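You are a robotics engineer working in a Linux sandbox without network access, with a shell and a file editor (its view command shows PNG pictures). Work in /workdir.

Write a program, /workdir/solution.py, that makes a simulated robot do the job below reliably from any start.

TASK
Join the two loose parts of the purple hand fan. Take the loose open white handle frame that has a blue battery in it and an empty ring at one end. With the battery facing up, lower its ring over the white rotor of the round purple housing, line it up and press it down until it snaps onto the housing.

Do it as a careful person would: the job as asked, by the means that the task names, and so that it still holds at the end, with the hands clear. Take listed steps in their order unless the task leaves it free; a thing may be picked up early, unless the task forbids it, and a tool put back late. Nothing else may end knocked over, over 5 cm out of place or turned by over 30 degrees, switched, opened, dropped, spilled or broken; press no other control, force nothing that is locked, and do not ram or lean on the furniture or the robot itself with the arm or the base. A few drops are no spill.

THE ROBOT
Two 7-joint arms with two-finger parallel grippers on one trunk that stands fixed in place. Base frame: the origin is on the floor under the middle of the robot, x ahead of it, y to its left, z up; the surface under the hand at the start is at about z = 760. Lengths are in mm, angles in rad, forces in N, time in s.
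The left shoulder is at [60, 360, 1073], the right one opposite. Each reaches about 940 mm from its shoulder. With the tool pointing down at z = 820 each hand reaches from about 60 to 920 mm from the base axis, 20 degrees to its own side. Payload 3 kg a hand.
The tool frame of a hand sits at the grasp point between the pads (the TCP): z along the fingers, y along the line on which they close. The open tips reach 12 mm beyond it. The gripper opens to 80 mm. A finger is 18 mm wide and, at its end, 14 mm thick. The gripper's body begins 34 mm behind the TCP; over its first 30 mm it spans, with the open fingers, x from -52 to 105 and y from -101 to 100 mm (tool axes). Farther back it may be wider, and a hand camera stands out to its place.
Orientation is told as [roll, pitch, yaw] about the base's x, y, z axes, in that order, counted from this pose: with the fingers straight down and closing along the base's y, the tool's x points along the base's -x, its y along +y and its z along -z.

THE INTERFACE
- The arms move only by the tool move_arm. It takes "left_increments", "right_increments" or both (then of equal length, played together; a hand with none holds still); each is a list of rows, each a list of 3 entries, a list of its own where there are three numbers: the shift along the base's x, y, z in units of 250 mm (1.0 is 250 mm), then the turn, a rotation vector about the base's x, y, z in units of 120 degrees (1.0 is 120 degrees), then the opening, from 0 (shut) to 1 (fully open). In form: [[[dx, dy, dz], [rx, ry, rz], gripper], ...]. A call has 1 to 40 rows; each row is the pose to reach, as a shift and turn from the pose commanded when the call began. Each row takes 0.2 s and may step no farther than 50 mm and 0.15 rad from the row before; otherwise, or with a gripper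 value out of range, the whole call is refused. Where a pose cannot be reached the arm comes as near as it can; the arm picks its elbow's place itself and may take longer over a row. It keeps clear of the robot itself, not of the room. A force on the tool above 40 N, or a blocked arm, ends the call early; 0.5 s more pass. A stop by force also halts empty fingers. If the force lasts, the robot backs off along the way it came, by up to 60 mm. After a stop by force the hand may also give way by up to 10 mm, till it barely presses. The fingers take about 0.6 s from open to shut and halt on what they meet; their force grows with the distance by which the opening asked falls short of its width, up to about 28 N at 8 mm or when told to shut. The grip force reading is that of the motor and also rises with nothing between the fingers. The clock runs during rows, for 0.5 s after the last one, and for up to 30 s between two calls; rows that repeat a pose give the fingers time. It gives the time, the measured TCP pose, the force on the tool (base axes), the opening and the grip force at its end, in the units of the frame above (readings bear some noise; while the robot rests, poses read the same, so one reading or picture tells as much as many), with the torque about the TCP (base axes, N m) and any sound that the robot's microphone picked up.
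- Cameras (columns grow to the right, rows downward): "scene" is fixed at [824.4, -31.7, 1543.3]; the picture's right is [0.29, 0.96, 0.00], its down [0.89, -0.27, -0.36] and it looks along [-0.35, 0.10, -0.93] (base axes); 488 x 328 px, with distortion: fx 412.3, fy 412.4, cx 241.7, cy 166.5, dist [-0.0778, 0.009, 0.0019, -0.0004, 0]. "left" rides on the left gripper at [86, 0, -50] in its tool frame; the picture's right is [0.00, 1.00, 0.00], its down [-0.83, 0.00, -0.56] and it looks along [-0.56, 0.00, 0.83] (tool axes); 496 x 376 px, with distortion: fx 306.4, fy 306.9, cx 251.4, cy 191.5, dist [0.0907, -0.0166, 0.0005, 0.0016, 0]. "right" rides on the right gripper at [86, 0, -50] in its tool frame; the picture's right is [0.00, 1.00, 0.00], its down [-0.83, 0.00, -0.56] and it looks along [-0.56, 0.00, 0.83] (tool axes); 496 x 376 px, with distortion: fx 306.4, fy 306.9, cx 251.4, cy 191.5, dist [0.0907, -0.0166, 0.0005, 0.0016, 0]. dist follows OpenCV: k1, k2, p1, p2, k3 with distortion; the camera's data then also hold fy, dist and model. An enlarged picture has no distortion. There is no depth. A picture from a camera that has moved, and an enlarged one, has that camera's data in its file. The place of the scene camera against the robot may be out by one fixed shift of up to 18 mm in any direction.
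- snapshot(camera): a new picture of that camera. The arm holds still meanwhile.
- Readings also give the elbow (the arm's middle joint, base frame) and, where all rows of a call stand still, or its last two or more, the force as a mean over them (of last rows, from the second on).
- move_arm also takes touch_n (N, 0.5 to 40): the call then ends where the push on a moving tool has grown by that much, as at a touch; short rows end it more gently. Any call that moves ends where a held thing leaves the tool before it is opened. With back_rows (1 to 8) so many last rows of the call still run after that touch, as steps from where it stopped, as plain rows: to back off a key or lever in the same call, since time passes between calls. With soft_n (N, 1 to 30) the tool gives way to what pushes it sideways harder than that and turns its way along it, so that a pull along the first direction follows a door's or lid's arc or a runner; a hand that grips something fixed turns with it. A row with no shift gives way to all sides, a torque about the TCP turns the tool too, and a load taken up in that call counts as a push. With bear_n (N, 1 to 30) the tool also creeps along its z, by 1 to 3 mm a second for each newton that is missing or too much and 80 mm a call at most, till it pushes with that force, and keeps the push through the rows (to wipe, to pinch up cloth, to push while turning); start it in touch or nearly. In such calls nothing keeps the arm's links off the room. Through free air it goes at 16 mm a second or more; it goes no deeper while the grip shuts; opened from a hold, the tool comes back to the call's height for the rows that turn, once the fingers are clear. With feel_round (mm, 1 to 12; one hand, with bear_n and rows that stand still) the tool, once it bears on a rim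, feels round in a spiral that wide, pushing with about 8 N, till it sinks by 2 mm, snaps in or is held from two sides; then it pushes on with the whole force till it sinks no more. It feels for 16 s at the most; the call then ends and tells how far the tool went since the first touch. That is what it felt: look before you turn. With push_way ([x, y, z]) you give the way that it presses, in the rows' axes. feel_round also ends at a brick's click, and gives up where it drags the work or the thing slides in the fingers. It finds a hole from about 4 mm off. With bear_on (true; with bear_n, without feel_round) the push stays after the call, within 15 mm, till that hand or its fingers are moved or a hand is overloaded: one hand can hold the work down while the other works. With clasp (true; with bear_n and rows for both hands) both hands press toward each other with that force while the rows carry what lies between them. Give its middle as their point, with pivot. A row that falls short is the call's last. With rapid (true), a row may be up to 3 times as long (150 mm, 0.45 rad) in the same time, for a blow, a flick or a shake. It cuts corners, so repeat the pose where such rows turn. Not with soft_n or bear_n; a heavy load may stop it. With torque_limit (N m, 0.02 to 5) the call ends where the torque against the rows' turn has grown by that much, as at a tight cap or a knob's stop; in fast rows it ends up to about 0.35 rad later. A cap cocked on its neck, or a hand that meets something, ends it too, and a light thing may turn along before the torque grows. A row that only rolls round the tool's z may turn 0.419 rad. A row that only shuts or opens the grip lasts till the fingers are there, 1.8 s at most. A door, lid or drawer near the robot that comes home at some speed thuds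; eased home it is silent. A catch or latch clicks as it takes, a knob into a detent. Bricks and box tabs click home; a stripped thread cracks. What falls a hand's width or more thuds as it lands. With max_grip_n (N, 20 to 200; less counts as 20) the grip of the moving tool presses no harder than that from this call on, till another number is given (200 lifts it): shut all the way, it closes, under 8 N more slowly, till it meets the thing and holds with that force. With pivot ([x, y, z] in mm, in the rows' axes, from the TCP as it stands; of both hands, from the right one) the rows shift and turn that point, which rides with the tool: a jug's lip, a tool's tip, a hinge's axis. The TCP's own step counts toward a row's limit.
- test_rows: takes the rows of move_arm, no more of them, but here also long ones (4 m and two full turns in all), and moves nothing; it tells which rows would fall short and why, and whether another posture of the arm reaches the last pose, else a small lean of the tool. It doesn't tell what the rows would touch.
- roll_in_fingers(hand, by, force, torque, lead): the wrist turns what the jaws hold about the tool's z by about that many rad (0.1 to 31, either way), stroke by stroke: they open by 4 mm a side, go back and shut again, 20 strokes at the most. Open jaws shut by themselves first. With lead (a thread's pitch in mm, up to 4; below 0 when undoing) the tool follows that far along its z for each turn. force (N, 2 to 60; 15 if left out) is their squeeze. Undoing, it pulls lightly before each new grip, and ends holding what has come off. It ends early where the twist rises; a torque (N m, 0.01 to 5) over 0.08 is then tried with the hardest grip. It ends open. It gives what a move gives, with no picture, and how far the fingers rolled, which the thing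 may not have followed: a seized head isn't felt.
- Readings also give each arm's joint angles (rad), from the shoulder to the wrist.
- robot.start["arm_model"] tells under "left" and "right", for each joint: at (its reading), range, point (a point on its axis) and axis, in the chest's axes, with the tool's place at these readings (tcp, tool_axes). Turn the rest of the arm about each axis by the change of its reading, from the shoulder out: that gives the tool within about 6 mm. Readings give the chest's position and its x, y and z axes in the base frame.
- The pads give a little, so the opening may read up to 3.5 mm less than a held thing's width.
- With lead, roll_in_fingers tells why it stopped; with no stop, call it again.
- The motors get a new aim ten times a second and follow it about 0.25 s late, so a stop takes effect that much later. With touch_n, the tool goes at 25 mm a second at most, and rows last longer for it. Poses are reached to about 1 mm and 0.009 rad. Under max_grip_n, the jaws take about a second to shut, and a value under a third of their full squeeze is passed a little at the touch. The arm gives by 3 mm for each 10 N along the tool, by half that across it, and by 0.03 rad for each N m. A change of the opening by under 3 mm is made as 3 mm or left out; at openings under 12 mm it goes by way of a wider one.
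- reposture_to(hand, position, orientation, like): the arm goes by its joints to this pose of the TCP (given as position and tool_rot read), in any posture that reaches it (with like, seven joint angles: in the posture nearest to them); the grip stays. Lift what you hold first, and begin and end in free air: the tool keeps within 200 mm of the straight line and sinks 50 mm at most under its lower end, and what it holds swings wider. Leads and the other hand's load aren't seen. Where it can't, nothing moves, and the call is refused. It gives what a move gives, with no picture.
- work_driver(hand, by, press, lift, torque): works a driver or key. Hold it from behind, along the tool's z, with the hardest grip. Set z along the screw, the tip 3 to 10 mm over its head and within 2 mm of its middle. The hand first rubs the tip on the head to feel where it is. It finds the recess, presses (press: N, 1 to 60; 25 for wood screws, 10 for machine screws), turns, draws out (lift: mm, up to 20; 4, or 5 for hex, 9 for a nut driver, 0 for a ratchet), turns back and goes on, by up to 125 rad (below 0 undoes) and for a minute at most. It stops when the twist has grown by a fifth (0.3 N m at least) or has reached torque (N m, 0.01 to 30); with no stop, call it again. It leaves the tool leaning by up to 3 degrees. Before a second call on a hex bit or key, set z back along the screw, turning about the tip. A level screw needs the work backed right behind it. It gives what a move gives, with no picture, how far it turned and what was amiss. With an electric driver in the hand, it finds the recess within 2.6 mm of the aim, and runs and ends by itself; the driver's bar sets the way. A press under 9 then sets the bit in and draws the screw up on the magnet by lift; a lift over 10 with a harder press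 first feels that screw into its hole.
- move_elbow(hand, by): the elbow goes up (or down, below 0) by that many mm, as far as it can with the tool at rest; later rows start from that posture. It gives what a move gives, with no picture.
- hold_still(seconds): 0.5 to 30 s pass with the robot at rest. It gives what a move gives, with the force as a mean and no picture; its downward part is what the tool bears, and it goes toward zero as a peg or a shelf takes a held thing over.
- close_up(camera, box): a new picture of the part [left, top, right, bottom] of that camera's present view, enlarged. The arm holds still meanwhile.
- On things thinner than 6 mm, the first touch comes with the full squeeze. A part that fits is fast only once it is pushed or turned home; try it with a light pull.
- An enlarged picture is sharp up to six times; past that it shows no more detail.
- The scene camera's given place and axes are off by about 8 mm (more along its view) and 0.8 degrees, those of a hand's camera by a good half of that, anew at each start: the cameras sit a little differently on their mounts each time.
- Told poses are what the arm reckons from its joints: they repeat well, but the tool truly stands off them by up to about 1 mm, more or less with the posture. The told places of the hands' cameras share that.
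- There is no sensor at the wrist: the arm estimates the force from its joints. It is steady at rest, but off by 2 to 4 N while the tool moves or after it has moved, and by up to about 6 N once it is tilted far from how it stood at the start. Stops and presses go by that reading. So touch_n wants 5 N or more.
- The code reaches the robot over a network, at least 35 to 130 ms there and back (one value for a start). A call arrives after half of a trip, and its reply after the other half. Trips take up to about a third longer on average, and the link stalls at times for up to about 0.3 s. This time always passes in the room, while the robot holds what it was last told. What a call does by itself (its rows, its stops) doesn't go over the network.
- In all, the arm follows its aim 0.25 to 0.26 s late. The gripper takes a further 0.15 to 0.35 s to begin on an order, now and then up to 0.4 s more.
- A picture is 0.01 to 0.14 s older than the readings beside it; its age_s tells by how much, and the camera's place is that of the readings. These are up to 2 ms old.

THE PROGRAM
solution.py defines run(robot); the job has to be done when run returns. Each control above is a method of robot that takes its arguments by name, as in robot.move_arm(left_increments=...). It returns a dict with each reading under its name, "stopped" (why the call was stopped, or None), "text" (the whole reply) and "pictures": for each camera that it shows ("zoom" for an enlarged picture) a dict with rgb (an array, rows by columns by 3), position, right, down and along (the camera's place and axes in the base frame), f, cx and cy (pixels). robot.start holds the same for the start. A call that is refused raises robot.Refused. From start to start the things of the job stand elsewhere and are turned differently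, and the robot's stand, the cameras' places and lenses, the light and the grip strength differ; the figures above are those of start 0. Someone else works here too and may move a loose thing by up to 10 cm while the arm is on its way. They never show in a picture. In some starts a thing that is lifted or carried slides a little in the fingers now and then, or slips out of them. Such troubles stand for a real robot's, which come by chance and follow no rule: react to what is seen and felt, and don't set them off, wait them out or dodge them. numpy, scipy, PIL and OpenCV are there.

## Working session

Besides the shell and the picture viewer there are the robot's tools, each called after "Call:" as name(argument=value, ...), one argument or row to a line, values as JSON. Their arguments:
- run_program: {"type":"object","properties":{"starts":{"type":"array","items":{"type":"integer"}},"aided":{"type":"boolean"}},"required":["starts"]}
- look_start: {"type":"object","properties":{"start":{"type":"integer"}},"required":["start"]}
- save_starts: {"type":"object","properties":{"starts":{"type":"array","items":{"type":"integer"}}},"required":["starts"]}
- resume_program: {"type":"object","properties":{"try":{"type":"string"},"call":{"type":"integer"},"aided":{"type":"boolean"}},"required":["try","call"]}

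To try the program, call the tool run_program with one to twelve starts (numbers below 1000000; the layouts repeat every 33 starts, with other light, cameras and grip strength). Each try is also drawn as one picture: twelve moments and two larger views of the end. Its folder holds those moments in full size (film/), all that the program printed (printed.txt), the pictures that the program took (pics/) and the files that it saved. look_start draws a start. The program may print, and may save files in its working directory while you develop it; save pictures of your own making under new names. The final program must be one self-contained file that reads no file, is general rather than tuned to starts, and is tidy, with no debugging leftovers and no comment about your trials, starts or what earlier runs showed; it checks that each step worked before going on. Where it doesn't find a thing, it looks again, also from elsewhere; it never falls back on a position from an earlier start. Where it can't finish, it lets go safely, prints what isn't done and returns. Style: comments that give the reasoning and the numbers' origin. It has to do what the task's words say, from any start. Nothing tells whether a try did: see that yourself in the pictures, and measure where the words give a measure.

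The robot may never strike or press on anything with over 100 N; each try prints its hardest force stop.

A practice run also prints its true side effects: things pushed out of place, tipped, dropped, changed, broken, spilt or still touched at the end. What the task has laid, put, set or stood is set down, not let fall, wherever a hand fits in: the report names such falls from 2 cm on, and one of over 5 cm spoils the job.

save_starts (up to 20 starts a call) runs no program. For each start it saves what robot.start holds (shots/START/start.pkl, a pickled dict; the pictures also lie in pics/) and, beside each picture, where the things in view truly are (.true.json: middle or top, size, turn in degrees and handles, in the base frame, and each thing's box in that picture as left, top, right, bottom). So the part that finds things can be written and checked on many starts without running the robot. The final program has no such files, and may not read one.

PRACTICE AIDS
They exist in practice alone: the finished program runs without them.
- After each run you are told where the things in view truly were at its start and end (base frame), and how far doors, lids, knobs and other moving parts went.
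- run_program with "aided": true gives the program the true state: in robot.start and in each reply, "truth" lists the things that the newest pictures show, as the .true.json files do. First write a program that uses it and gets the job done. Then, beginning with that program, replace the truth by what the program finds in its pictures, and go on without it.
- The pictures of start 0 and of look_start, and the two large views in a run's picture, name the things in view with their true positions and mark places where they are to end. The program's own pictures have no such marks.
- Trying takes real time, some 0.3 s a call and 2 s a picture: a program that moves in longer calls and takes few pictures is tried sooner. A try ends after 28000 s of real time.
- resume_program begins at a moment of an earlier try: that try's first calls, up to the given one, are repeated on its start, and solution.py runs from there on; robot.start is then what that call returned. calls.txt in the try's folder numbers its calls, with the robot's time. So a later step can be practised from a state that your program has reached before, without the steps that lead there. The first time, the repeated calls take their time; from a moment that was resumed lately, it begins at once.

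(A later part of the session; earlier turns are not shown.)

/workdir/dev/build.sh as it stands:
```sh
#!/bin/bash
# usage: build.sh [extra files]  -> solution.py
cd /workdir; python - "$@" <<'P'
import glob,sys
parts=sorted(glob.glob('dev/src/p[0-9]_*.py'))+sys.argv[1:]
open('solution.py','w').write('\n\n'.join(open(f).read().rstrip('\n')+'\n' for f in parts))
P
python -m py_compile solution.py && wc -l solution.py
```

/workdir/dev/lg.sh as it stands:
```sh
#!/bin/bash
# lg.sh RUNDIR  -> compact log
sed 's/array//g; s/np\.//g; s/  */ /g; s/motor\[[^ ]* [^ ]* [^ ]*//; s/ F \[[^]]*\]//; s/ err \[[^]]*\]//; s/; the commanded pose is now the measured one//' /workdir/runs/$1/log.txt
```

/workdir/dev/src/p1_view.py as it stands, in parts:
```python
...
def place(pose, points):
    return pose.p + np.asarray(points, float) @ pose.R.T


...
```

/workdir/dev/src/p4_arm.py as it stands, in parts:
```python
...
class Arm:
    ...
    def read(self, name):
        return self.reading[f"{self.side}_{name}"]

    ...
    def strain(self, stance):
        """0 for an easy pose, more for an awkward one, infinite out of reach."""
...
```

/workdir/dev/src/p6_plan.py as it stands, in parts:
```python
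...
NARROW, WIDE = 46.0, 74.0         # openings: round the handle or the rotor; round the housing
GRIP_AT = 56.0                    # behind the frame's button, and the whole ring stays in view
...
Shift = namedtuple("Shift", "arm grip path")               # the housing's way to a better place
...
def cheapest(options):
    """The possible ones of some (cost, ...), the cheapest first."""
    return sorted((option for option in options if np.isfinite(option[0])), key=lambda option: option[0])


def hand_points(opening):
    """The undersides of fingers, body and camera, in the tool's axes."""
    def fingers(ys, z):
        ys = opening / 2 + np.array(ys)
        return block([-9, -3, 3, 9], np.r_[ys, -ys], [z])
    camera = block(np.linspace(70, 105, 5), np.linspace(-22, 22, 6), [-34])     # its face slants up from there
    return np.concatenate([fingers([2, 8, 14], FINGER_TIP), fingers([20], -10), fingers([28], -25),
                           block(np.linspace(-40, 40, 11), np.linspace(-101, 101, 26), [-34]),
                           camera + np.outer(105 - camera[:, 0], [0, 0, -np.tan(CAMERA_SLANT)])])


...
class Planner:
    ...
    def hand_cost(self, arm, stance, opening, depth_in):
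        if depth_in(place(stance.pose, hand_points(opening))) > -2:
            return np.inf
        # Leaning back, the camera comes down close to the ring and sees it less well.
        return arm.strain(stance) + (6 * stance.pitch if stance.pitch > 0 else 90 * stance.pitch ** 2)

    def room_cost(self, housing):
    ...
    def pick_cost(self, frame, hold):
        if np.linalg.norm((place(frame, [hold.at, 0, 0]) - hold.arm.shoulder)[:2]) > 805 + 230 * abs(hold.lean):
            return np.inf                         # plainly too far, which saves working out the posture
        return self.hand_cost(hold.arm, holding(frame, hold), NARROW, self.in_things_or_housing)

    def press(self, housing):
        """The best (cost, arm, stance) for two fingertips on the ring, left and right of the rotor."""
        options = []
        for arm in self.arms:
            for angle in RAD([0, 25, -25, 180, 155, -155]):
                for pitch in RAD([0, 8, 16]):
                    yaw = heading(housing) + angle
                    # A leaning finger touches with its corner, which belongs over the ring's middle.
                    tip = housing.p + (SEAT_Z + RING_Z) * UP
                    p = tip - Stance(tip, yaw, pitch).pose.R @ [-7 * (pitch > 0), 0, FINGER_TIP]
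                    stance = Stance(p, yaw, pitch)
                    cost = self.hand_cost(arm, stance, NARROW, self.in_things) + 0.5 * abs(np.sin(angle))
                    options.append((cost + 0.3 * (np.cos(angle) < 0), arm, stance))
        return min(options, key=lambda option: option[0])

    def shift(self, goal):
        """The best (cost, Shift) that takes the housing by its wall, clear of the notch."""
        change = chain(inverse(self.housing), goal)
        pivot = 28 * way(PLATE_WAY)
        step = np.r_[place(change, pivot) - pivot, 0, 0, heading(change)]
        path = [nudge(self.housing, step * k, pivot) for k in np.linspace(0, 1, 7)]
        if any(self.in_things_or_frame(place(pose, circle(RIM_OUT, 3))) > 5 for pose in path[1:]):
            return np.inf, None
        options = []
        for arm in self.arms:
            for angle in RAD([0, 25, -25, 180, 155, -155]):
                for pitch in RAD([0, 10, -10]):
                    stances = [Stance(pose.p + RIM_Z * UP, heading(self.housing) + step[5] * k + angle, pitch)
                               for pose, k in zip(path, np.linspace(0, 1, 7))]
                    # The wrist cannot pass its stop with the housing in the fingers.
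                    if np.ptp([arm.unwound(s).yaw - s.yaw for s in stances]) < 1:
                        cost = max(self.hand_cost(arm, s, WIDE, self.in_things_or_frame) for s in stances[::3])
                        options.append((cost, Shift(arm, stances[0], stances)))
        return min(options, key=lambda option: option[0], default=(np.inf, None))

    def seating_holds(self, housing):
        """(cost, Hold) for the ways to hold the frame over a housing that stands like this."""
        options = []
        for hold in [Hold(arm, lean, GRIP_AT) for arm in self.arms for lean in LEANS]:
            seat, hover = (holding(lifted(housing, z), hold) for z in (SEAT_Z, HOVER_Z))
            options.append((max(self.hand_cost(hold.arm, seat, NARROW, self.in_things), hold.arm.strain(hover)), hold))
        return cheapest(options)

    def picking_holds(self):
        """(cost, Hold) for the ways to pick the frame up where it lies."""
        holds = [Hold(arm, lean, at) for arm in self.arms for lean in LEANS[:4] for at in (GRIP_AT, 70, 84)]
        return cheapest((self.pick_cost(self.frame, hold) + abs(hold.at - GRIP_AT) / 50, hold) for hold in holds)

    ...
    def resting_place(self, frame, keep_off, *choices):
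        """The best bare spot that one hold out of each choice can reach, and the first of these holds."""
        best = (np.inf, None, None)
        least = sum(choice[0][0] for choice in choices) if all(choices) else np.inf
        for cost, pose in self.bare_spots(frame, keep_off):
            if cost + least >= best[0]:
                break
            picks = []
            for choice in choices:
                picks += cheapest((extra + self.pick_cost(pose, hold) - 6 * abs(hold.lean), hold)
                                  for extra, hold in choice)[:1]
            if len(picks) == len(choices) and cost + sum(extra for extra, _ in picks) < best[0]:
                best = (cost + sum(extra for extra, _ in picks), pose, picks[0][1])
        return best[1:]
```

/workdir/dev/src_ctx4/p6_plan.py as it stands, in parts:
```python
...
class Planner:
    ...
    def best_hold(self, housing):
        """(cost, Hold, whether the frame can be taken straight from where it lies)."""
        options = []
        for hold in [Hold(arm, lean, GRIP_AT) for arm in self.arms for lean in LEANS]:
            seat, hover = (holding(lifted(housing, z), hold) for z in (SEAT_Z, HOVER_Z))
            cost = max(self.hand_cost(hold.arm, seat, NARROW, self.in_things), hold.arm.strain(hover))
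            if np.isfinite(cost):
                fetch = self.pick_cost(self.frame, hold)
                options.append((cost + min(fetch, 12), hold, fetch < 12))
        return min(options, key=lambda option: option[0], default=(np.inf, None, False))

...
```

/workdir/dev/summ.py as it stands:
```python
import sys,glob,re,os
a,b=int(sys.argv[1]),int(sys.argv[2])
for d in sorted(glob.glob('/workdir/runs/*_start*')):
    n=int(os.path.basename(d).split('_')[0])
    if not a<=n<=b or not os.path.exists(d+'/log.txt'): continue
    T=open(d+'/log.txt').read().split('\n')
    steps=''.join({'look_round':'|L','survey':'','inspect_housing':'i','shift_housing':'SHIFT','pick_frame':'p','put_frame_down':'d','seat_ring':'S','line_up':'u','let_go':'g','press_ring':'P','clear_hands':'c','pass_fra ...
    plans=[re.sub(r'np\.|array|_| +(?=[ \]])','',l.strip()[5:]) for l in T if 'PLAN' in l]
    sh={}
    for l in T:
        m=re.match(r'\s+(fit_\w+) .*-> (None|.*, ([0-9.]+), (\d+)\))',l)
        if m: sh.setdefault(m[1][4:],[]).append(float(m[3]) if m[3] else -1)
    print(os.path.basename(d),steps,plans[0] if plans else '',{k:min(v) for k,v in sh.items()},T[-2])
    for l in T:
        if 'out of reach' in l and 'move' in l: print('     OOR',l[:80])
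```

```bash
cd /workdir && python - <<'E'
import re
p='dev/src/p6_plan.py'; s=open(p).read()
s=s.replace('''def hand_points(opening):''','''def lean_cost(pitch):
    """Upright is best. Leaning back, the camera comes close to the ring and sees it less well."""
    return 9 * pitch if pitch > 0 else 100 * pitch ** 2


def hand_points(opening):''')
s=s.replace('''        if depth_in(place(stance.pose, hand_points(opening))) > -2:
            return np.inf
        # Leaning back, the camera comes down close to the ring and sees it less well.
        return arm.strain(stance) + (6 * stance.pitch if stance.pitch > 0 else 90 * stance.pitch ** 2)
''','''        blocked = depth_in(place(stance.pose, hand_points(opening))) > -2
        return np.inf if blocked else arm.strain(stance)
''')
s=s.replace('''                    cost = self.hand_cost(arm, stance, NARROW, self.in_things) + 0.5 * abs(np.sin(angle))
                    options.append((cost + 0.3 * (np.cos(angle) < 0), arm, stance))''','''                    cost = self.hand_cost(arm, stance, NARROW, self.in_things) + lean_cost(pitch)
                    options.append((cost + 0.5 * abs(np.sin(angle)) + 0.3 * (np.cos(angle) < 0), arm, stance))''')
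s=s.replace('''options.append((cost, Shift(arm, stances[0], stances)))''','''options.append((cost + lean_cost(pitch), Shift(arm, stances[0], stances)))''')
s=s.replace('''            options.append((max(self.hand_cost(hold.arm, seat, NARROW, self.in_things), hold.arm.strain(hover)), hold))
''','''            cost = max(self.hand_cost(hold.arm, seat, NARROW, self.in_things), hold.arm.strain(hover))
            options.append((cost + lean_cost(hold.lean), hold))
''')
s=s.replace('''        return cheapest((self.pick_cost(self.frame, hold) + abs(hold.at - GRIP_AT) / 50, hold) for hold in holds)''','''        return cheapest((self.pick_cost(self.frame, hold) + lean_cost(hold.lean) + (hold.at - GRIP_AT) / 50, hold)
                        for hold in holds)''')
s=s.replace('''                picks += cheapest((extra + self.pick_cost(pose, hold) - 6 * abs(hold.lean), hold)
                                  for extra, hold in choice)[:1]''','''                picks += cheapest((extra + self.pick_cost(pose, hold), hold) for extra, hold in choice)[:1]''')
open(p,'w').write(s)
E
dev/build.sh dev/x_debug.py; time OMP_NUM_THREADS=1 python dev/t_plans.py '026*' '027*'
```

```text
1692 solution.py
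026_start10 join(l14,c5,room0) 0.1s
026_start13 shift(r,21mm,-10deg,c27) relay(l0@84,47mm,75deg) join(r-7,c5,room0) 4.9s
026_start14 shift(r,20mm,30deg,c26) relay(l0@84,67mm,90deg) join(r0,c1,room0) 4.0s
026_start19 shift(r,5mm,-10deg,c13) join(l14,c6,room0) 1.2s
026_start20 join(l-7,c1,room0) 0.1s
026_start21 relay(l0@84,64mm,60deg) join(r0,c0,room0) 4.6s
027_start19 shift(r,10mm,-20deg,c22) relay(l7@84,198mm,15deg) join(r-7,c3,room0) 1.9s
027_start22 shift(r,15mm,20deg,c9) join(r0,c0,room0) 0.7s
027_start23 join(r0,c0,room0) 0.1s
027_start24 relay(l20@84,148mm,0deg) join(r0,c0,room0) 4.9s
027_start25 NOPLAN 2.5s
027_start26 relay(l0@84,135mm,-90deg) join(r-21,c17,room0) 3.4s
027_start27 join(l14,c4,room0) 0.1s
027_start28 relay(l14@84,68mm,0deg) join(r0,c0,room0) 4.4s
027_start29 shift(l,10mm,-20deg,c8) join(r0,c0,room0) 0.5s
027_start30 relay(l20@84,263mm,0deg) join(r0,c0,room0) 1.9s
027_start31 relay(l0@84,67mm,90deg) join(r0,c0,room0) 2.7s
027_start32 join(l-13,c6,room0) 0.1s
real	1m4.401s
user	1m26.077s
sys	0m36.996s
```

Call:
run_program(
  starts=[25,26,27,29,24,32],
  aided=true,
)

```text
start 25: the program ran to its end; ended at 154 s after 76 calls; force stops 0; side effects: none; picture: runs/028_start25/film.png
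truly, at the start (base frame, mm): motor housing middle [844.0, -304.0, 773.0], turned -38.0 degrees; screw tray middle [634.0, -443.0, 773.0], turned -129.0 degrees; small screw middle [486.0, -473.0, 761.0], turned 36.0 degrees; small screw middle [494.0, -477.0, 761.0], turned -109.0 degrees; small screw middle [517.0, -492.0, 761.0], turned -94.0 degrees; small screw middle [490.0, -479.0, 761.0], turned -123.0 degrees; small screw middle [500.0, -487.0, 761.0], turned 28.0 degrees; small screw middle [495.0, -487.0, 761.0], turned 71.0 degrees; small screw middle [509.0, -493.0, 761.0], turned -67.0 degrees; small screw middle [502.0, -494.0, 761.0], turned 142.0 degrees; small screw middle [488.0, -488.0, 761.0], turned 50.0 degrees; small screw middle [482.0, -486.0, 761.0], turned -118.0 degrees; small screw middle [503.0, -499.0, 761.0], turned -6.0 degrees; small screw middle [491.0, -494.0, 761.0], turned -23.0 degrees; small screw middle [510.0, -504.0, 761.0], turned 81.0 degrees; small screw middle [492.0, -498.0, 761.0], turned 150.0 degrees
truly, at the end (base frame, mm): motor housing middle [823.0, -287.0, 776.0], turned -7.0 degrees; driver bit middle [504.0, -595.0, 778.0], turned to 0.0 degrees (shut 0.0, open 360.0); small screw middle [521.0, -524.0, 761.0], turned -149.0 degrees; small screw middle [521.0, -517.0, 761.0], turned 141.0 degrees; small screw middle [526.0, -507.0, 761.0], turned -124.0 degrees; small screw middle [519.0, -503.0, 761.0], turned 91.0 degrees; driver lever middle [413.0, -550.0, 802.0], turned to -0.0 degrees (shut 0.0, open 7.0); screw tray middle [634.0, -443.0, 773.0], turned -129.0 degrees; electric screwdriver middle [405.0, -546.0, 778.0], turned -116.0 degrees; screw tray middle [709.0, -396.0, 773.0], turned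 -131.0 degrees; air speed tester middle [457.0, -821.0, 778.0], turned -135.0 degrees; vane wheel middle [525.0, -836.0, 783.0], turned to 0.0 degrees (shut 0.0, open 360.0); battery cell middle [812.0, -374.0, 777.0], turned -7.0 degrees; rear shell middle [263.0, -650.0, 793.0], turned -131.0 degrees; square hanging loop middle [593.0, -262.0, 761.0], turned 159.0 degrees; hand fan middle [303.0, -685.0, 776.0], turned -131.0 degrees
truly, parts that move: fan rotor turns from 0 (shut) to 360 (open) degrees: 0 at the start, 0 to 0 on the way, 0 at the end; fan rotor turns from 0 (shut) to 360 (open) degrees: -0 at the start, -0 to -0 on the way, -0 at the end; fan button slides from 0 (shut) to 1 (open) mm: -0 at the start, -0 to -0 on the way, -0 at the end; long carton flap turns from 0 (shut) to 180 (open) degrees: 215.6 at the start, 215.6 to 215.6 on the way, 215.6 at the end; fan rotor turns from 0 (shut) to 360 (open) degrees: -0 at the start, -0 to 0.2 on the way, 0 at the end; fan rotor turns from 0 (shut) to 360 (open) degrees: -0 at the start, -0 to 0.1 on the way, 0.1 at the end; fan rotor turns from 0 (shut) to 360 (open) degrees: 0.2 at the start, 0.2 to 0.2 on the way, 0.2 at the end; driver bit turns from 0 (shut) to 360 (open) degrees: 0 at the start, 0 to 0 on the way, 0 at the end
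The frame is snapped onto the housing.

start 26: the program ran to its end; ended at 318 s after 153 calls; force stops 0; side effects: none; picture: runs/028_start26/film.png
truly, at the start (base frame, mm): motor housing middle [851.0, -253.0, 773.0], turned 82.0 degrees; screw tray middle [670.0, -408.0, 773.0], turned -129.0 degrees; small screw middle [515.0, -414.0, 761.0], turned 16.0 degrees; small screw middle [521.0, -438.0, 761.0], turned 36.0 degrees; battery cell middle [768.0, 38.0, 772.0], turned -135.0 degrees; small screw middle [525.0, -444.0, 761.0], turned -123.0 degrees; small screw middle [530.0, -451.0, 761.0], turned 71.0 degrees; small screw middle [537.0, -458.0, 761.0], turned 142.0 degrees; small screw middle [523.0, -453.0, 761.0], turned 50.0 degrees; small screw middle [518.0, -451.0, 761.0], turned -118.0 degrees; small screw middle [538.0, -464.0, 761.0], turned -6.0 degrees; small screw middle [527.0, -463.0, 761.0], turned 150.0 degrees; small screw middle [518.0, -462.0, 761.0], turned 115.0 degrees; small screw middle [524.0, -472.0, 761.0], turned 126.0 degrees; small screw middle [515.0, -471.0, 761.0], turned -162.0 degrees; driver lever middle [448.0, -514.0, 802.0], turned to -0.0 degrees (shut 0.0, open 7.0)
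truly, at the end (base frame, mm): motor housing middle [839.0, -231.0, 776.0], turned 92.0 degrees; driver bit middle [539.0, -559.0, 778.0], turned to 0.0 degrees (shut 0.0, open 360.0); driver lever middle [448.0, -514.0, 802.0], turned to -0.0 degrees (shut 0.0, open 7.0); small screw middle [556.0, -489.0, 761.0], turned -149.0 degrees; small screw middle [556.0, -482.0, 761.0], turned 141.0 degrees; small screw middle [562.0, -472.0, 761.0], turned -124.0 degrees; small screw middle [554.0, -468.0, 761.0], turned 91.0 degrees; small screw middle [545.0, -469.0, 761.0], turned 81.0 degrees; small screw middle [532.0, -471.0, 761.0], turned -166.0 degrees; small screw middle [538.0, -464.0, 761.0], turned -6.0 degrees; small screw middle [552.0, -456.0, 761.0], turned -94.0 degrees; small screw middle [544.0, -457.0, 761.0], turned -67.0 degrees; small screw middle [537.0, -458.0, 761.0], turned 142.0 degrees; small screw middle [536.0, -452.0, 761.0], turned 28.0 degrees; electric screwdriver middle [440.0, -510.0, 778.0], turned -116.0 degrees; screw tray middle [670.0, -408.0, 773.0], turned -129.0 degrees
truly, parts that move: driver lever turns from 0 (shut) to 7 (open) degrees: -0 at the start, -0 to -0 on the way, -0 at the end; fan rotor turns from 0 (shut) to 360 (open) degrees: 0 at the start, 0 to 0 on the way, 0 at the end; fan rotor turns from 0 (shut) to 360 (open) degrees: -0 at the start, -0 to -0 on the way, -0 at the end; long carton flap turns from 0 (shut) to 180 (open) degrees: 215.6 at the start, 215.6 to 215.6 on the way, 215.6 at the end; fan button slides from 0 (shut) to 1 (open) mm: -0 at the start, -0 to -0 on the way, -0 at the end; driver bit turns from 0 (shut) to 360 (open) degrees: 0 at the start, 0 to 0 on the way, 0 at the end; fan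 rotor turns from 0 (shut) to 360 (open) degrees: 0 at the start, 0 to 0 on the way, -0 at the end; outer carton flap turns from 0 (shut) to 180 (open) degrees: 213.6 at the start, 213.6 to 213.6 on the way, 213.6 at the end
Trouble: the left arm was stopped: stopped in row 4 (left hand): the held thing left the tool; the commanded pose is now the measured one.
Trouble: the left arm was stopped: stopped in row 4 (left hand): the held thing left the tool; the commanded pose is now the measured one.
The frame is snapped onto the housing.

start 27: the program ran to its end; ended at 162 s after 80 calls; force stops 0; side effects: none; picture: runs/028_start27/film.png
truly, at the start (base frame, mm): motor housing middle [716.0, -221.0, 773.0], turned -128.0 degrees; small screw middle [550.0, -379.0, 761.0], turned 16.0 degrees; small screw middle [557.0, -402.0, 761.0], turned 36.0 degrees; small screw middle [565.0, -407.0, 761.0], turned -109.0 degrees; small screw middle [560.0, -408.0, 761.0], turned -123.0 degrees; small screw middle [566.0, -416.0, 761.0], turned 71.0 degrees; small screw middle [571.0, -416.0, 761.0], turned 28.0 degrees; small screw middle [541.0, -409.0, 761.0], turned -159.0 degrees; small screw middle [559.0, -417.0, 761.0], turned 50.0 degrees; small screw middle [553.0, -415.0, 761.0], turned -118.0 degrees; small screw middle [573.0, -423.0, 761.0], turned 142.0 degrees; small screw middle [587.0, -421.0, 761.0], turned -94.0 degrees; small screw middle [579.0, -422.0, 761.0], turned -67.0 degrees; small screw middle [562.0, -423.0, 761.0], turned -23.0 degrees; small screw middle [563.0, -427.0, 761.0], turned 150.0 degrees; small screw middle [574.0, -428.0, 761.0], turned -6.0 degrees
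truly, at the end (base frame, mm): motor housing middle [716.0, -220.0, 776.0], turned -128.0 degrees; driver bit middle [574.0, -524.0, 778.0], turned to 0.0 degrees (shut 0.0, open 360.0); driver lever middle [484.0, -479.0, 802.0], turned to -0.0 degrees (shut 0.0, open 7.0); electric screwdriver middle [475.0, -475.0, 778.0], turned -116.0 degrees; small screw middle [591.0, -453.0, 761.0], turned -149.0 degrees; small screw middle [591.0, -447.0, 761.0], turned 141.0 degrees; small screw middle [567.0, -436.0, 761.0], turned -166.0 degrees; small screw middle [597.0, -437.0, 761.0], turned -124.0 degrees; small screw middle [559.0, -437.0, 761.0], turned 126.0 degrees; small screw middle [550.0, -436.0, 761.0], turned -162.0 degrees; small screw middle [581.0, -433.0, 761.0], turned 81.0 degrees; small screw middle [590.0, -432.0, 761.0], turned 91.0 degrees; small screw middle [561.0, -430.0, 761.0], turned -26.0 degrees; small screw middle [574.0, -428.0, 761.0], turned -6.0 degrees; small screw middle [563.0, -427.0, 761.0], turned 150.0 degrees; small screw middle [553.0, -427.0, 761.0], turned 115.0 degrees
truly, parts that move: fan rotor turns from 0 (shut) to 360 (open) degrees: 0 at the start, -0.1 to 0.1 on the way, -0 at the end; fan rotor turns from 0 (shut) to 360 (open) degrees: 0 at the start, 0 to 0 on the way, 0 at the end; fan button slides from 0 (shut) to 1 (open) mm: -0 at the start, -0 to -0 on the way, -0 at the end; fan rotor turns from 0 (shut) to 360 (open) degrees: -0 at the start, -0 to -0 on the way, -0 at the end; driver lever turns from 0 (shut) to 7 (open) degrees: -0 at the start, -0 to -0 on the way, -0 at the end; driver bit turns from 0 (shut) to 360 (open) degrees: 0 at the start, 0 to 0 on the way, 0 at the end; long carton flap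 turns from 0 (shut) to 180 (open) degrees: 215.6 at the start, 215.6 to 215.6 on the way, 215.6 at the end
Trouble: the left arm was stopped: stopped in row 12 (left hand): the held thing left the tool; the commanded pose is now the measured one.
The frame is snapped onto the housing.

start 29: the program ran to its end; ended at 145 s after 68 calls; force stops 0; side effects: none; picture: runs/028_start29/film.png
truly, at the start (base frame, mm): motor housing middle [644.0, -134.0, 773.0], turned 166.0 degrees; square hanging loop middle [593.0, -262.0, 761.0], turned 159.0 degrees; fan rotor middle [644.0, -134.0, 793.0], turned to 0.0 degrees (shut 0.0, open 360.0); motor lead middle [646.0, -93.0, 775.0]; small screw middle [479.0, -450.0, 761.0], turned 16.0 degrees; motor plug middle [633.0, -74.0, 763.0], turned 154.0 degrees; small screw middle [486.0, -473.0, 761.0], turned 36.0 degrees; cooling plate middle [687.0, -121.0, 762.0], turned 100.0 degrees; small screw middle [494.0, -477.0, 761.0], turned -109.0 degrees; small screw middle [490.0, -479.0, 761.0], turned -123.0 degrees; small screw middle [500.0, -487.0, 761.0], turned 28.0 degrees; screw tray middle [634.0, -443.0, 773.0], turned -129.0 degrees; battery cell middle [733.0, 3.0, 772.0], turned -135.0 degrees; screw tray middle [709.0, -396.0, 773.0], turned -131.0 degrees; driver lever middle [413.0, -550.0, 802.0], turned to -0.0 degrees (shut 0.0, open 7.0); handle frame middle [757.0, -22.0, 771.0], turned -135.0 degrees
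truly, at the end (base frame, mm): motor housing middle [643.0, -125.0, 776.0], turned 146.0 degrees; driver bit middle [504.0, -595.0, 778.0], turned to 0.0 degrees (shut 0.0, open 360.0); small screw middle [521.0, -524.0, 761.0], turned -149.0 degrees; small screw middle [521.0, -517.0, 761.0], turned 141.0 degrees; small screw middle [526.0, -507.0, 761.0], turned -124.0 degrees; small screw middle [519.0, -503.0, 761.0], turned 91.0 degrees; driver lever middle [413.0, -550.0, 802.0], turned to -0.0 degrees (shut 0.0, open 7.0); screw tray middle [634.0, -443.0, 773.0], turned -129.0 degrees; electric screwdriver middle [405.0, -546.0, 778.0], turned -116.0 degrees; screw tray middle [709.0, -396.0, 773.0], turned -131.0 degrees; air speed tester middle [457.0, -821.0, 778.0], turned -135.0 degrees; square hanging loop middle [593.0, -262.0, 761.0], turned 159.0 degrees; long carton flap middle [664.0, 336.0, 648.0], turned to 215.6 degrees (shut 0.0, open 180.0)
truly, parts that move: fan rotor turns from 0 (shut) to 360 (open) degrees: 0 at the start, 0 to 0.3 on the way, 0.2 at the end; driver lever turns from 0 (shut) to 7 (open) degrees: -0 at the start, -0 to -0 on the way, -0 at the end; fan rotor turns from 0 (shut) to 360 (open) degrees: 0 at the start, 0 to 0 on the way, 0 at the end; fan button slides from 0 (shut) to 1 (open) mm: -0 at the start, -0 to -0 on the way, -0 at the end; fan rotor turns from 0 (shut) to 360 (open) degrees: -0 at the start, -0 to -0 on the way, -0 at the end; driver bit turns from 0 (shut) to 360 (open) degrees: 0 at the start, 0 to 0 on the way, 0 at the end; long carton flap turns from 0 (shut) to 180 (open) degrees: 215.6 at the start, 215.6 to 215.6 on the way, 215.6 at the end; fan rotor turns from 0 (shut) to 360 (open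) degrees: 0 at the start, 0 to 0 on the way, 0 at the end
The frame is snapped onto the housing.

start 24: the program ran to its end; ended at 132 s after 59 calls; force stops 0; side effects: none; picture: runs/028_start24/film.png
truly, at the start (base frame, mm): motor housing middle [805.0, -283.0, 773.0], turned -124.0 degrees; small screw middle [550.0, -450.0, 761.0], turned 16.0 degrees; driver lever middle [484.0, -550.0, 802.0], turned to -0.0 degrees (shut 0.0, open 7.0); small screw middle [541.0, -480.0, 761.0], turned -159.0 degrees; small screw middle [557.0, -473.0, 761.0], turned 36.0 degrees; small screw middle [560.0, -479.0, 761.0], turned -123.0 degrees; small screw middle [565.0, -477.0, 761.0], turned -109.0 degrees; small screw middle [553.0, -486.0, 761.0], turned -118.0 degrees; small screw middle [540.0, -494.0, 761.0], turned 36.0 degrees; small screw middle [559.0, -488.0, 761.0], turned 50.0 degrees; small screw middle [566.0, -487.0, 761.0], turned 71.0 degrees; small screw middle [553.0, -497.0, 761.0], turned 115.0 degrees; small screw middle [571.0, -487.0, 761.0], turned 28.0 degrees; small screw middle [562.0, -494.0, 761.0], turned -23.0 degrees; small screw middle [563.0, -498.0, 761.0], turned 150.0 degrees; small screw middle [573.0, -494.0, 761.0], turned 142.0 degrees
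truly, at the end (base frame, mm): motor housing middle [806.0, -284.0, 776.0], turned -125.0 degrees; driver lever middle [484.0, -550.0, 802.0], turned to -0.0 degrees (shut 0.0, open 7.0); driver bit middle [574.0, -595.0, 778.0], turned to 0.0 degrees (shut 0.0, open 360.0); small screw middle [591.0, -517.0, 761.0], turned 141.0 degrees; small screw middle [567.0, -507.0, 761.0], turned -166.0 degrees; small screw middle [597.0, -507.0, 761.0], turned -124.0 degrees; small screw middle [559.0, -507.0, 761.0], turned 126.0 degrees; small screw middle [581.0, -504.0, 761.0], turned 81.0 degrees; electric screwdriver middle [475.0, -546.0, 778.0], turned -116.0 degrees; small screw middle [574.0, -499.0, 761.0], turned -6.0 degrees; small screw middle [561.0, -501.0, 761.0], turned -26.0 degrees; small screw middle [550.0, -507.0, 761.0], turned -162.0 degrees; small screw middle [563.0, -498.0, 761.0], turned 150.0 degrees; small screw middle [579.0, -493.0, 761.0], turned -67.0 degrees; small screw middle [573.0, -494.0, 761.0], turned 142.0 degrees; small screw middle [562.0, -494.0, 761.0], turned -23.0 degrees
truly, parts that move: driver lever turns from 0 (shut) to 7 (open) degrees: -0 at the start, -0 to -0 on the way, -0 at the end; fan rotor turns from 0 (shut) to 360 (open) degrees: 0 at the start, 0 to 0 on the way, 0 at the end; fan rotor turns from 0 (shut) to 360 (open) degrees: -0 at the start, -0 to -0 on the way, -0 at the end; fan button slides from 0 (shut) to 1 (open) mm: -0 at the start, -0 to -0 on the way, -0 at the end; fan rotor turns from 0 (shut) to 360 (open) degrees: 0 at the start, -0.1 to 0 on the way, -0 at the end; long carton flap turns from 0 (shut) to 180 (open) degrees: 215.6 at the start, 215.6 to 215.6 on the way, 215.6 at the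 end; outer carton flap turns from 0 (shut) to 180 (open) degrees: 213.6 at the start, 213.6 to 213.6 on the way, 213.6 at the end; driver bit turns from 0 (shut) to 360 (open) degrees: 0 at the start, 0 to 0 on the way, 0 at the end
The frame is snapped onto the housing.

start 32: the program ran to its end; ended at 81 s after 48 calls; force stops 0; side effects: none; picture: runs/028_start32/film.png
truly, at the start (base frame, mm): motor housing middle [494.0, 279.0, 773.0], turned -18.0 degrees; battery cell middle [466.0, 520.0, 772.0], turned -90.0 degrees; handle frame middle [501.0, 520.0, 771.0], turned -90.0 degrees; motor lead middle [489.0, 238.0, 775.0]; motor plug middle [500.0, 218.0, 763.0], turned -30.0 degrees; direction slide middle [572.0, -117.0, 799.0], slid to 0.0 (shut 0.0, open 6.0); fan rotor middle [494.0, 279.0, 793.0], turned to 0.0 degrees (shut 0.0, open 360.0); driver lever middle [631.0, -97.0, 802.0], turned to -0.0 degrees (shut 0.0, open 7.0); square hanging loop middle [555.0, 234.0, 761.0], turned -156.0 degrees; cooling plate lead middle [463.0, 271.0, 766.0]; cooling plate middle [449.0, 269.0, 762.0], turned -84.0 degrees; electric screwdriver middle [622.0, -100.0, 778.0], turned -71.0 degrees; round hanging loop middle [620.0, 461.0, 769.0], turned -70.0 degrees; screw tray middle [712.0, 135.0, 773.0], turned -84.0 degrees; driver bit middle [727.0, -65.0, 778.0], turned to 0.0 degrees (shut 0.0, open 360.0); handle frame middle [702.0, 491.0, 781.0], turned -70.0 degrees
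truly, at the end (base frame, mm): motor housing middle [494.0, 277.0, 776.0], turned -17.0 degrees; rear shell middle [599.0, -548.0, 779.0], turned -92.0 degrees; fan rotor middle [636.0, -470.0, 796.0], turned to 0.0 degrees (shut 0.0, open 360.0); packed fan box middle [575.0, -655.0, 799.0], turned -90.0 degrees; motor lead middle [602.0, -473.0, 787.0]; fan button middle [601.0, -489.0, 780.0], slid to -0.0 (shut 0.0, open 1.0); motor plug middle [593.0, -465.0, 784.0], turned -88.0 degrees; battery cell middle [551.0, -473.0, 777.0], turned -88.0 degrees; handle frame middle [586.0, -472.0, 781.0], turned -88.0 degrees; rear shell middle [702.0, 491.0, 793.0], turned -70.0 degrees; open hand fan middle [638.0, -470.0, 776.0], turned -88.0 degrees; round hanging loop middle [620.0, 461.0, 769.0], turned -70.0 degrees; handle frame middle [702.0, 491.0, 781.0], turned -70.0 degrees; rear shell middle [586.0, -367.0, 793.0], turned -93.0 degrees; fan rotor middle [749.0, 508.0, 796.0], turned to -0.0 degrees (shut 0.0, open 360.0); fan button middle [599.0, -385.0, 780.0], slid to -0.0 (shut 0.0, open 1.0)
truly, parts that move: direction slide slides from 0 (shut) to 6 (open) mm: 0 at the start, 0 to 0 on the way, 0 at the end; fan rotor turns from 0 (shut) to 360 (open) degrees: 0 at the start, -0.1 to 0 on the way, -0.1 at the end; driver lever turns from 0 (shut) to 7 (open) degrees: -0 at the start, -0 to -0 on the way, -0 at the end; driver bit turns from 0 (shut) to 360 (open) degrees: 0 at the start, 0 to 0 on the way, 0 at the end; fan rotor turns from 0 (shut) to 360 (open) degrees: 0 at the start, 0 to 0 on the way, 0 at the end; fan rotor turns from 0 (shut) to 360 (open) degrees: -0 at the start, -0 to -0 on the way, -0 at the end; long carton flap turns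 from 0 (shut) to 180 (open) degrees: 215.6 at the start, 215.6 to 215.6 on the way, 215.6 at the end; fan button slides from 0 (shut) to 1 (open) mm: -0 at the start, -0 to -0 on the way, -0 at the end
The frame is snapped onto the housing.
```

```bash
cd /workdir; python dev/summ.py 28 28; dev/lg.sh 028_start27 | cut -c1-220 | head -120
```

```text
028_start24 |LiRELAYpdgpuSgPvvc (12.0, 'right', 0, False, None) room 0 {'housing': 0.9, 'frame': 0.81, 'held_frame': 0.87} end t 132.0 cpu 26
028_start25 |LiSHIFTiSHIFTipuSgPvvc (24.0, 'right', 0, True, ('right', ([-21.63, 17.1 , 0.]), 30, 0)) room 72 {'housing': 0.89, 'frame': 0.91, 'held_frame': 0.86} end t 154.3 cpu 20
028_start26 |LiRELAYpdc|R|LiSHIFTiRELAYpdc|R|LipuSgPvvc (29.2, 'right', -21, False, None) room 0 {'housing': 0.84, 'frame': 0.79, 'held_frame': 0.69} end t 317.8 cpu 61
028_start27 |Lipc|R|LipuSgPvvc (3.8, 'left', 14, True, None) room 0 {'housing': 0.88, 'frame': 0.87, 'held_frame': 0.86} end t 161.9 cpu 33
028_start29 |LiSHIFTiipuSgPvvc (7.7, 'right', 0, True, ('left', ([-1.21, 9.65, 0.]), -20, 0)) room 72 {'housing': 0.87, 'frame': 0.93, 'held_frame': 0.74} end t 144.7 cpu 21
028_start32 |LipuSgPvvc (6.4, 'left', -13, True, None) room 0 {'housing': -1, 'frame': 0.9, 'held_frame': 0.76} end t 80.9 cpu 12
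look_round t None cpu 0
survey t None cpu 1
 move l 12 [ 576.66 548.12 1030. ] [20. 0.] gap 80.0 q3 -0.295 q7 -0.019 
 move r 15 [ 719.56 -249.34 1070.38] [-60. 34.14] gap 80.0 q3 0.047 q7 1.011 
 move r 3 [ 684.73 -298.2 1070.38] [-60. 34.14] gap 80.0 q3 0.019 q7 0.913 
 move r 3 [ 670.7 -214.52 1070.38] [-60. 34.14] gap 80.0 q3 0.066 q7 1.011  handl[828.0, 49.0, 771.0]/-135.0/0
inspect_housing t 9.5 cpu 1
 move r 8 [ 731.56 -255.34 861.36] [-60. 34.14] gap 80.0 q3 0.051 q7 0.845 
 fit_housing guess [ 710. -218. 760. 0. 0. 0.] -> (([ 712.76, -218.93, 755.08, 0. , 0.01, 141.81]), 1.0, 196)
 move r 17 [ 718.23 -215.8 872.4 ] [15. 10.] gap 80.0 q3 0.075 q7 -0.012  handl[828.0, 49.0, 771.0]/-135.0/0
 fit_housing guess [ 712.76 -218.93 755.08 0. 0.01 141.81] -> (([ 715.11, -224.08, 753.29, 0.04, 0.03, 140.98]), 0.94, 189)
 learn [ 716.45 -221.85 759.81 0. 0. 141.4 ] L [0. 0. 0. 0. 0. 0.] R [ 1.68 4.1 -4.87 -0.08 0.03 -0. ] table 759.81
survey t 21.0 cpu 10
 move r 13 [ 576.8 -548.1 1029.81] [-20. 0.] gap 80.0 q3 -0.183 q7 -0.003 
 move l 18 [ 800.87 102.38 1070.18] [105. 34.14] gap 80.0 q3 0.028 q7 1.805  handl[828.0, 49.0, 771.0]/-135.0/0
 move l 3 [ 746.87 76.24 1070.18] [105. 34.14] gap 80.0 q3 0.047 q7 1.796  handl[828.0, 49.0, 771.0]/-135.0/0
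 move l 3 [ 774.73 156.38 1070.18] [105. 34.14] gap 80.0 q3 0.019 q7 1.696  handl[828.0, 49.0, 771.0]/-135.0/0
survey t 34.8 cpu 10
survey t 34.8 cpu 10
 PLAN (3.8, 'left', 14, True_, None) room 0
pick_frame t 34.8 cpu 13
 move l 20 [785.92 81.74 973.38] [-29.58 0. ] gap 80.0 q3 0.171 q7 -0.103  handl[828.0, 49.0, 771.0]/-135.0/0
 move l 19 [795.92 14.96 886.77] [-150. 34.14] gap 80.0 q3 0.12 q7 -1.602  handl[828.0, 49.0, 771.0]/-135.0/0
 move l 17 [821.75 47.63 852.13] [-224. 20.] gap 80.0 q3 0.616 q7 -3.328  handl[828.0, 49.0, 771.0]/-135.0/0
 fit_frame guess [862.03 8.73 759.81 0. 0. 136. ] -> (([866.3 , 9.14, 768.39, -0.01, -0.07, 134.91]), 0.9, 266)
 fit_frame guess [862.03 8.73 759.81 0. 0. 136. ] -> (([862.93, 7.41, 768.28, 0.01, -0.05, 134.88]), 0.89, 266)
 learn [863.66 12.09 760.11 0. 0. 134.89] L [-3.68 0.63 8.3 -0.04 -0.06 0. ] R [ 1.6 4.16 -5.17 -0.08 0.03 -0. ] table 760.11
 move l 2 [824.14 51.77 807.43] [-225.11 14. ] gap 46.0 q3 0.579 q7 -3.379  handl[828.0, 49.0, 771.0]/-135.0/0
 move l 6 [824.14 51.77 777.43] [-225.11 14. ] gap 46.0 q3 0.565 q7 -3.393  handl[828.0, 49.0, 771.0]/-135.0/0
 move l 5 [824.14 51.77 777.43] [-225.11 14. ] gap 33.1 q3 0.565 q7 -3.393  handl[828.0, 49.0, 771.0]/-135.0/0
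carry t 64.9 cpu 23
 move l 20 [ 697.87 -147.1 820.32] [-219.68 14. ] gap 0.0 q3 0.529 q7 -3.096 stopped in row 12 (left hand): the held thing left the tool  handl[741.0, -59.0, 771.0]/-162.0/0
clear_hands t 67.6 cpu 23
 move l 7 [753.7 -58.8 870.11] [-221.92 13.81] gap 0.0 q3 0.574 q7 -3.101  handl[741.0, -59.0, 771.0]/-162.0/0
recover_frame t 69.6 cpu 23
survey t 69.6 cpu 23
 move l 20 [662.58 253.59 996.14] [-97.4 0. ] gap 79.8 q3 0.304 q7 -1.461  handl[741.0, -59.0, 771.0]/-162.0/0
 move l 18 [ 576.66 548.12 1030.11] [20. 0.] gap 79.8 q3 -0.04 q7 -0.002 
 move r 14 [ 742.17 -80.92 1070.49] [-75. 34.14] gap 80.0 q3 0.091 q7 1.419  handl[741.0, -59.0, 771.0]/-162.0/0
 move r 3 [ 718.96 -136.25 1070.49] [-75. 34.14] gap 80.0 q3 0.073 q7 1.319  handl[741.0, -59.0, 771.0]/-162.0/0
 move r 3 [ 686.83 -57.72 1070.49] [-75. 34.14] gap 80.0 q3 0.112 q7 1.407  handl[741.0, -59.0, 771.0]/-162.0/0
 battery (([ 755.5 , -107.76, 760.11, 0. , 0. , 108.43]), -1)
 move r 5 [739.47 -67.82 921.48] [-75. 34.14] gap 80.0 q3 0.11 q7 1.286  handl[741.0, -59.0, 771.0]/-162.0/0
 battery (([ 757.66, -107.72, 760.11, 0. , 0. , 109.13]), 1)
 fit_frame guess [ 757.66 -107.72 760.11 0. 0. 109.13] -> (([ 756.42, -108.51, 759.89, 0.73, -0.84, 108.43]), 0.91, 266)
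look_round t 88.1 cpu 26
survey t 88.1 cpu 26
 move r 8 [ 727.61 -263.5 1070.49] [-75. 34.14] gap 80.0 q3 0.03 q7 1.164 
 move r 3 [ 691.69 -311.56 1070.49] [-75. 34.14] gap 80.0 q3 0.002 q7 1.073 
 move r 3 [ 679.55 -227.58 1070.49] [-75. 34.14] gap 80.0 q3 0.051 q7 1.168 
inspect_housing t 97.2 cpu 26
 move r 8 [ 723.61 -263.5 861.47] [-75. 34.14] gap 80.0 q3 0.049 q7 0.963 
 fit_housing guess [ 712.45 -221.85 760.11 0. 0. 0. ] -> (([ 716.2 , -221.89, 760.2 , 0. , 0.01, 141.81]), 0.96, 196)
 move r 17 [ 720.97 -221.85 872.51] [ 0. 10.] gap 80.0 q3 0.056 q7 0.201  handl[741.0, -59.0, 771.0]/-162.0/0
 fit_housing guess [ 716.2 -221.89 760.2 0. 0.01 141.81] -> (([ 716.6 , -221.56, 760.07, 0.07, 0.02, 141.3 ]), 0.94, 196)
 learn [ 716.27 -221.61 760.12 0. 0. 141.56] L [-3.68 0.63 8.29 -0.04 -0.06 0. ] R [ 1.63 3.98 -5.21 -0.08 0.03 -0. ] table 760.12
survey t 104.0 cpu 27
 move r 16 [ 752.43 -102.12 1070.5 ] [-75. 34.14] gap 80.0 q3 0.051 q7 1.389  handl[741.0, -59.0, 771.0]/-162.0/0
 move r 3 [ 727.47 -156.69 1070.5 ] [-75. 34.14] gap 80.0 q3 0.033 q7 1.286 
 move r 3 [ 697.86 -77.17 1070.5 ] [-75. 34.14] gap 80.0 q3 0.072 q7 1.375  handl[741.0, -59.0, 771.0]/-162.0/0
survey t 111.1 cpu 27
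survey t 111.1 cpu 27
 PLAN (0.0, 'right', 0, True, None) room 0
pick_frame t 111.1 cpu 31
 move r 20 [726.4 -60.13 927.92] [55.21 0. ] gap 80.0 q3 0.25 q7 -0.442  handl[741.0, -59.0, 771.0]/-162.0/0
 move r 10 [737.96 -53.22 850.62] [108. 12.] gap 80.0 q3 0.274 q7 -1.171  handl[741.0, -59.0, 771.0]/-162.0/0
 fit_frame guess [ 755.27 -106.48 760.12 0. 0. 108. ] -> (([ 757.85, -108.27, 760.78, 0.01, -0.03, 108.23]), 0.87, 266)
 learn [ 757.84 -108.21 760.12 0. 0. 108.23] L [-3.68 0.63 8.29 -0.04 -0.06 0. ] R [ 1.63 3.83 -5.07 -0.12 0.03 -0. ] table 760.12
 move r 3 [740.31 -55.02 805.62] [108.23 0. ] gap 46.0 q3 0.363 q7 -1.285  handl[741.0, -59.0, 771.0]/-162.0/0
 move r 6 [740.31 -55.02 775.62] [108.23 0. ] gap 46.0 q3 0.349 q7 -1.283  handl[741.0, -59.0, 771.0]/-162.0/0
 move r 5 [740.31 -55.02 775.62] [108.23 0. ] gap 33.1 q3 0.349 q7 -1.283  handl[742.0, -59.0, 771.0]/-161.0/0
carry t 127.7 cpu 32
 move r 15 [ 672.49 -186.63 830.62] [141.56 -0. ] gap 33.1 q3 0.501 q7 -1.901 ('ring-h', ([-0.14, 0.35, 54.8 , 0.11, -0. , -0.09]))  handl[676.0, -189.0, 826.0]/-128.0/0
lower_ring t 131.2 cpu 32
line_up t 131.2 cpu 32
 fit_held_frame guess [ 716.16 -221.97 814.92 0.11 -0. 141.46] -> (([ 716.02, -221.77, 816.32, -0.17, 0.54, 141.47]), 0.86, 178)
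 fit_housing guess [ 716.27 -221.61 760.12 0. 0. 141.56] -> (([ 716.17, -221.51, 760.54, -0.01, 0.01, 141.67]), 0.88, 83)
 move r 3 [ 672.64 -186.59 823.95] [141.76 -0.54] gap 33.1 q3 0.501 q7 -1.915 ('ring-h', ([ 0.31, -0.84, 48.94, -0.34, -0.03, 0.31]))  handl[676.0, -189.0, 819.0]/-128.0/1
 move r 6 [ 672.58 -187.16 802.98] [141.45 -0.51] gap 33.1 q3 0.478 q7 -1.895 ('ring-h', ([-0.09, 0.38, 27.94, -0.34, -0.03, -0.09]))  handl[676.0, -190.0, 798.0]/-128.0/1
 move r 2 [ 672.72 -186.84 798.01] [141.55 -0.48] gap 33.1 q3 0.473 q7 -1.894 ('ring-h', ([-0.21, -0.1 , 23.04, -0.34, -0.03, -0.09]))  handl[676.0, -190.0, 793.0]/-128.0/1
 move r 2 [ 672.45 -186.81 794.94] [141.64 -0.45] gap 33.1 q3 0.469 q7 -1.892 ('ring-h', ([-0.12, 0.21, 20.14, -0.34, -0.03, -0.21]))  handl[676.0, -189.0, 790.0]/-128.0/1
seat_ring t 136.2 cpu 32
 move r 6 [ 672.39 -186.69 787.77] [141.85 -0.43] gap 33.1 q3 0.459 q7 -1.887 ('ring-h', ([ 0.04, -0.32, 15.28, -0.34, 0.43, 0.31]))  handl[676.0, -189.0, 785.0]/-128.0/0
 fit_held_frame guess [ 716.34 -221.23 775.4 -0.34 0.43 141.98] -> (([ 716.3 , -221.71, 775.27, -0.44, 0.5 , 141.98]), 0.91, 180)
let_go t 138.0 cpu 32
 move r 5 [ 672.39 -186.69 787.77] [141.85 -0.43] gap 46.1 q3 0.459 q7 -1.885  handl[676.0, -189.0, 781.0]/-128.0/7
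 move r 6 [ 672.39 -186.69 822.77] [141.85 -0.43] gap 46.1 q3 0.497 q7 -1.909  handl[676.0, -189.0, 781.0]/-128.0/7
press_ring t 141.9 cpu 32
see_frame_on_housing t 141.9 cpu 32
 move r 6 [ 681.45 -194.06 880.22] [141.67 20. ] gap 80.0 q3 0.337 q7 -1.583  handl[676.0, -189.0, 781.0]/-128.0/7
 fit_frame guess [ 716. -221.37 777.72 0. 7. 141.67] -> (([ 717.04, -221.34, 778.16, -0.27, 7.13, 141.69]), 0.96, 186)
 move r 5 [ 716.2 -220.74 827.72] [141.69 0. ] gap 46.0 q3 0.476 q7 -2.002  handl[676.0, -189.0, 781.0]/-128.0/7
 move r 3 [ 716.2 -220.74 811.72] [141.69 0. ] gap 46.0 q3 0.463 q7 -1.993  handl[676.0, -189.0, 781.0]/-128.0/7
 move r 20 [ 716.2 -220.74 782.16] [141.69 0. ] gap 46.1 q3 0.449 q7 -1.984 stopped in row 16 (right hand): the force on the tool changed by as much as was asked; the commanded pose now lies on the row's line, as far alo
 move r 5 [ 716.2 -220.74 832.72] [141.69 0. ] gap 46.0 q3 0.476 q7 -2.0  handl[676.0, -187.0, 781.0]/-129.0/7
see_frame_on_housing t 153.4 cpu 32
 move r 5 [ 681.47 -193.3 880.22] [141.69 20. ] gap 80.0 q3 0.323 q7 -1.581  handl[676.0, -187.0, 781.0]/-129.0/7
 fit_frame guess [ 716.03 -220.6 777.72 0. 7. 141.69] -> (([ 716.75, -220.2 , 778.59, -0.14, 7.23, 140.75]), 0.97, 186)
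clear_hands t 154.9 cpu 33
 move r 20 [ 602.97 -459.4 1012.62] [20.42 0. ] gap 80.0 q3 0.159 q7 -0.522 
 move r 7 [ 576.8 -548.1 1030.12] [-20. 0.] gap 80.0 q3 0.054 q7 0.007 
end t 161.9 cpu 33
```

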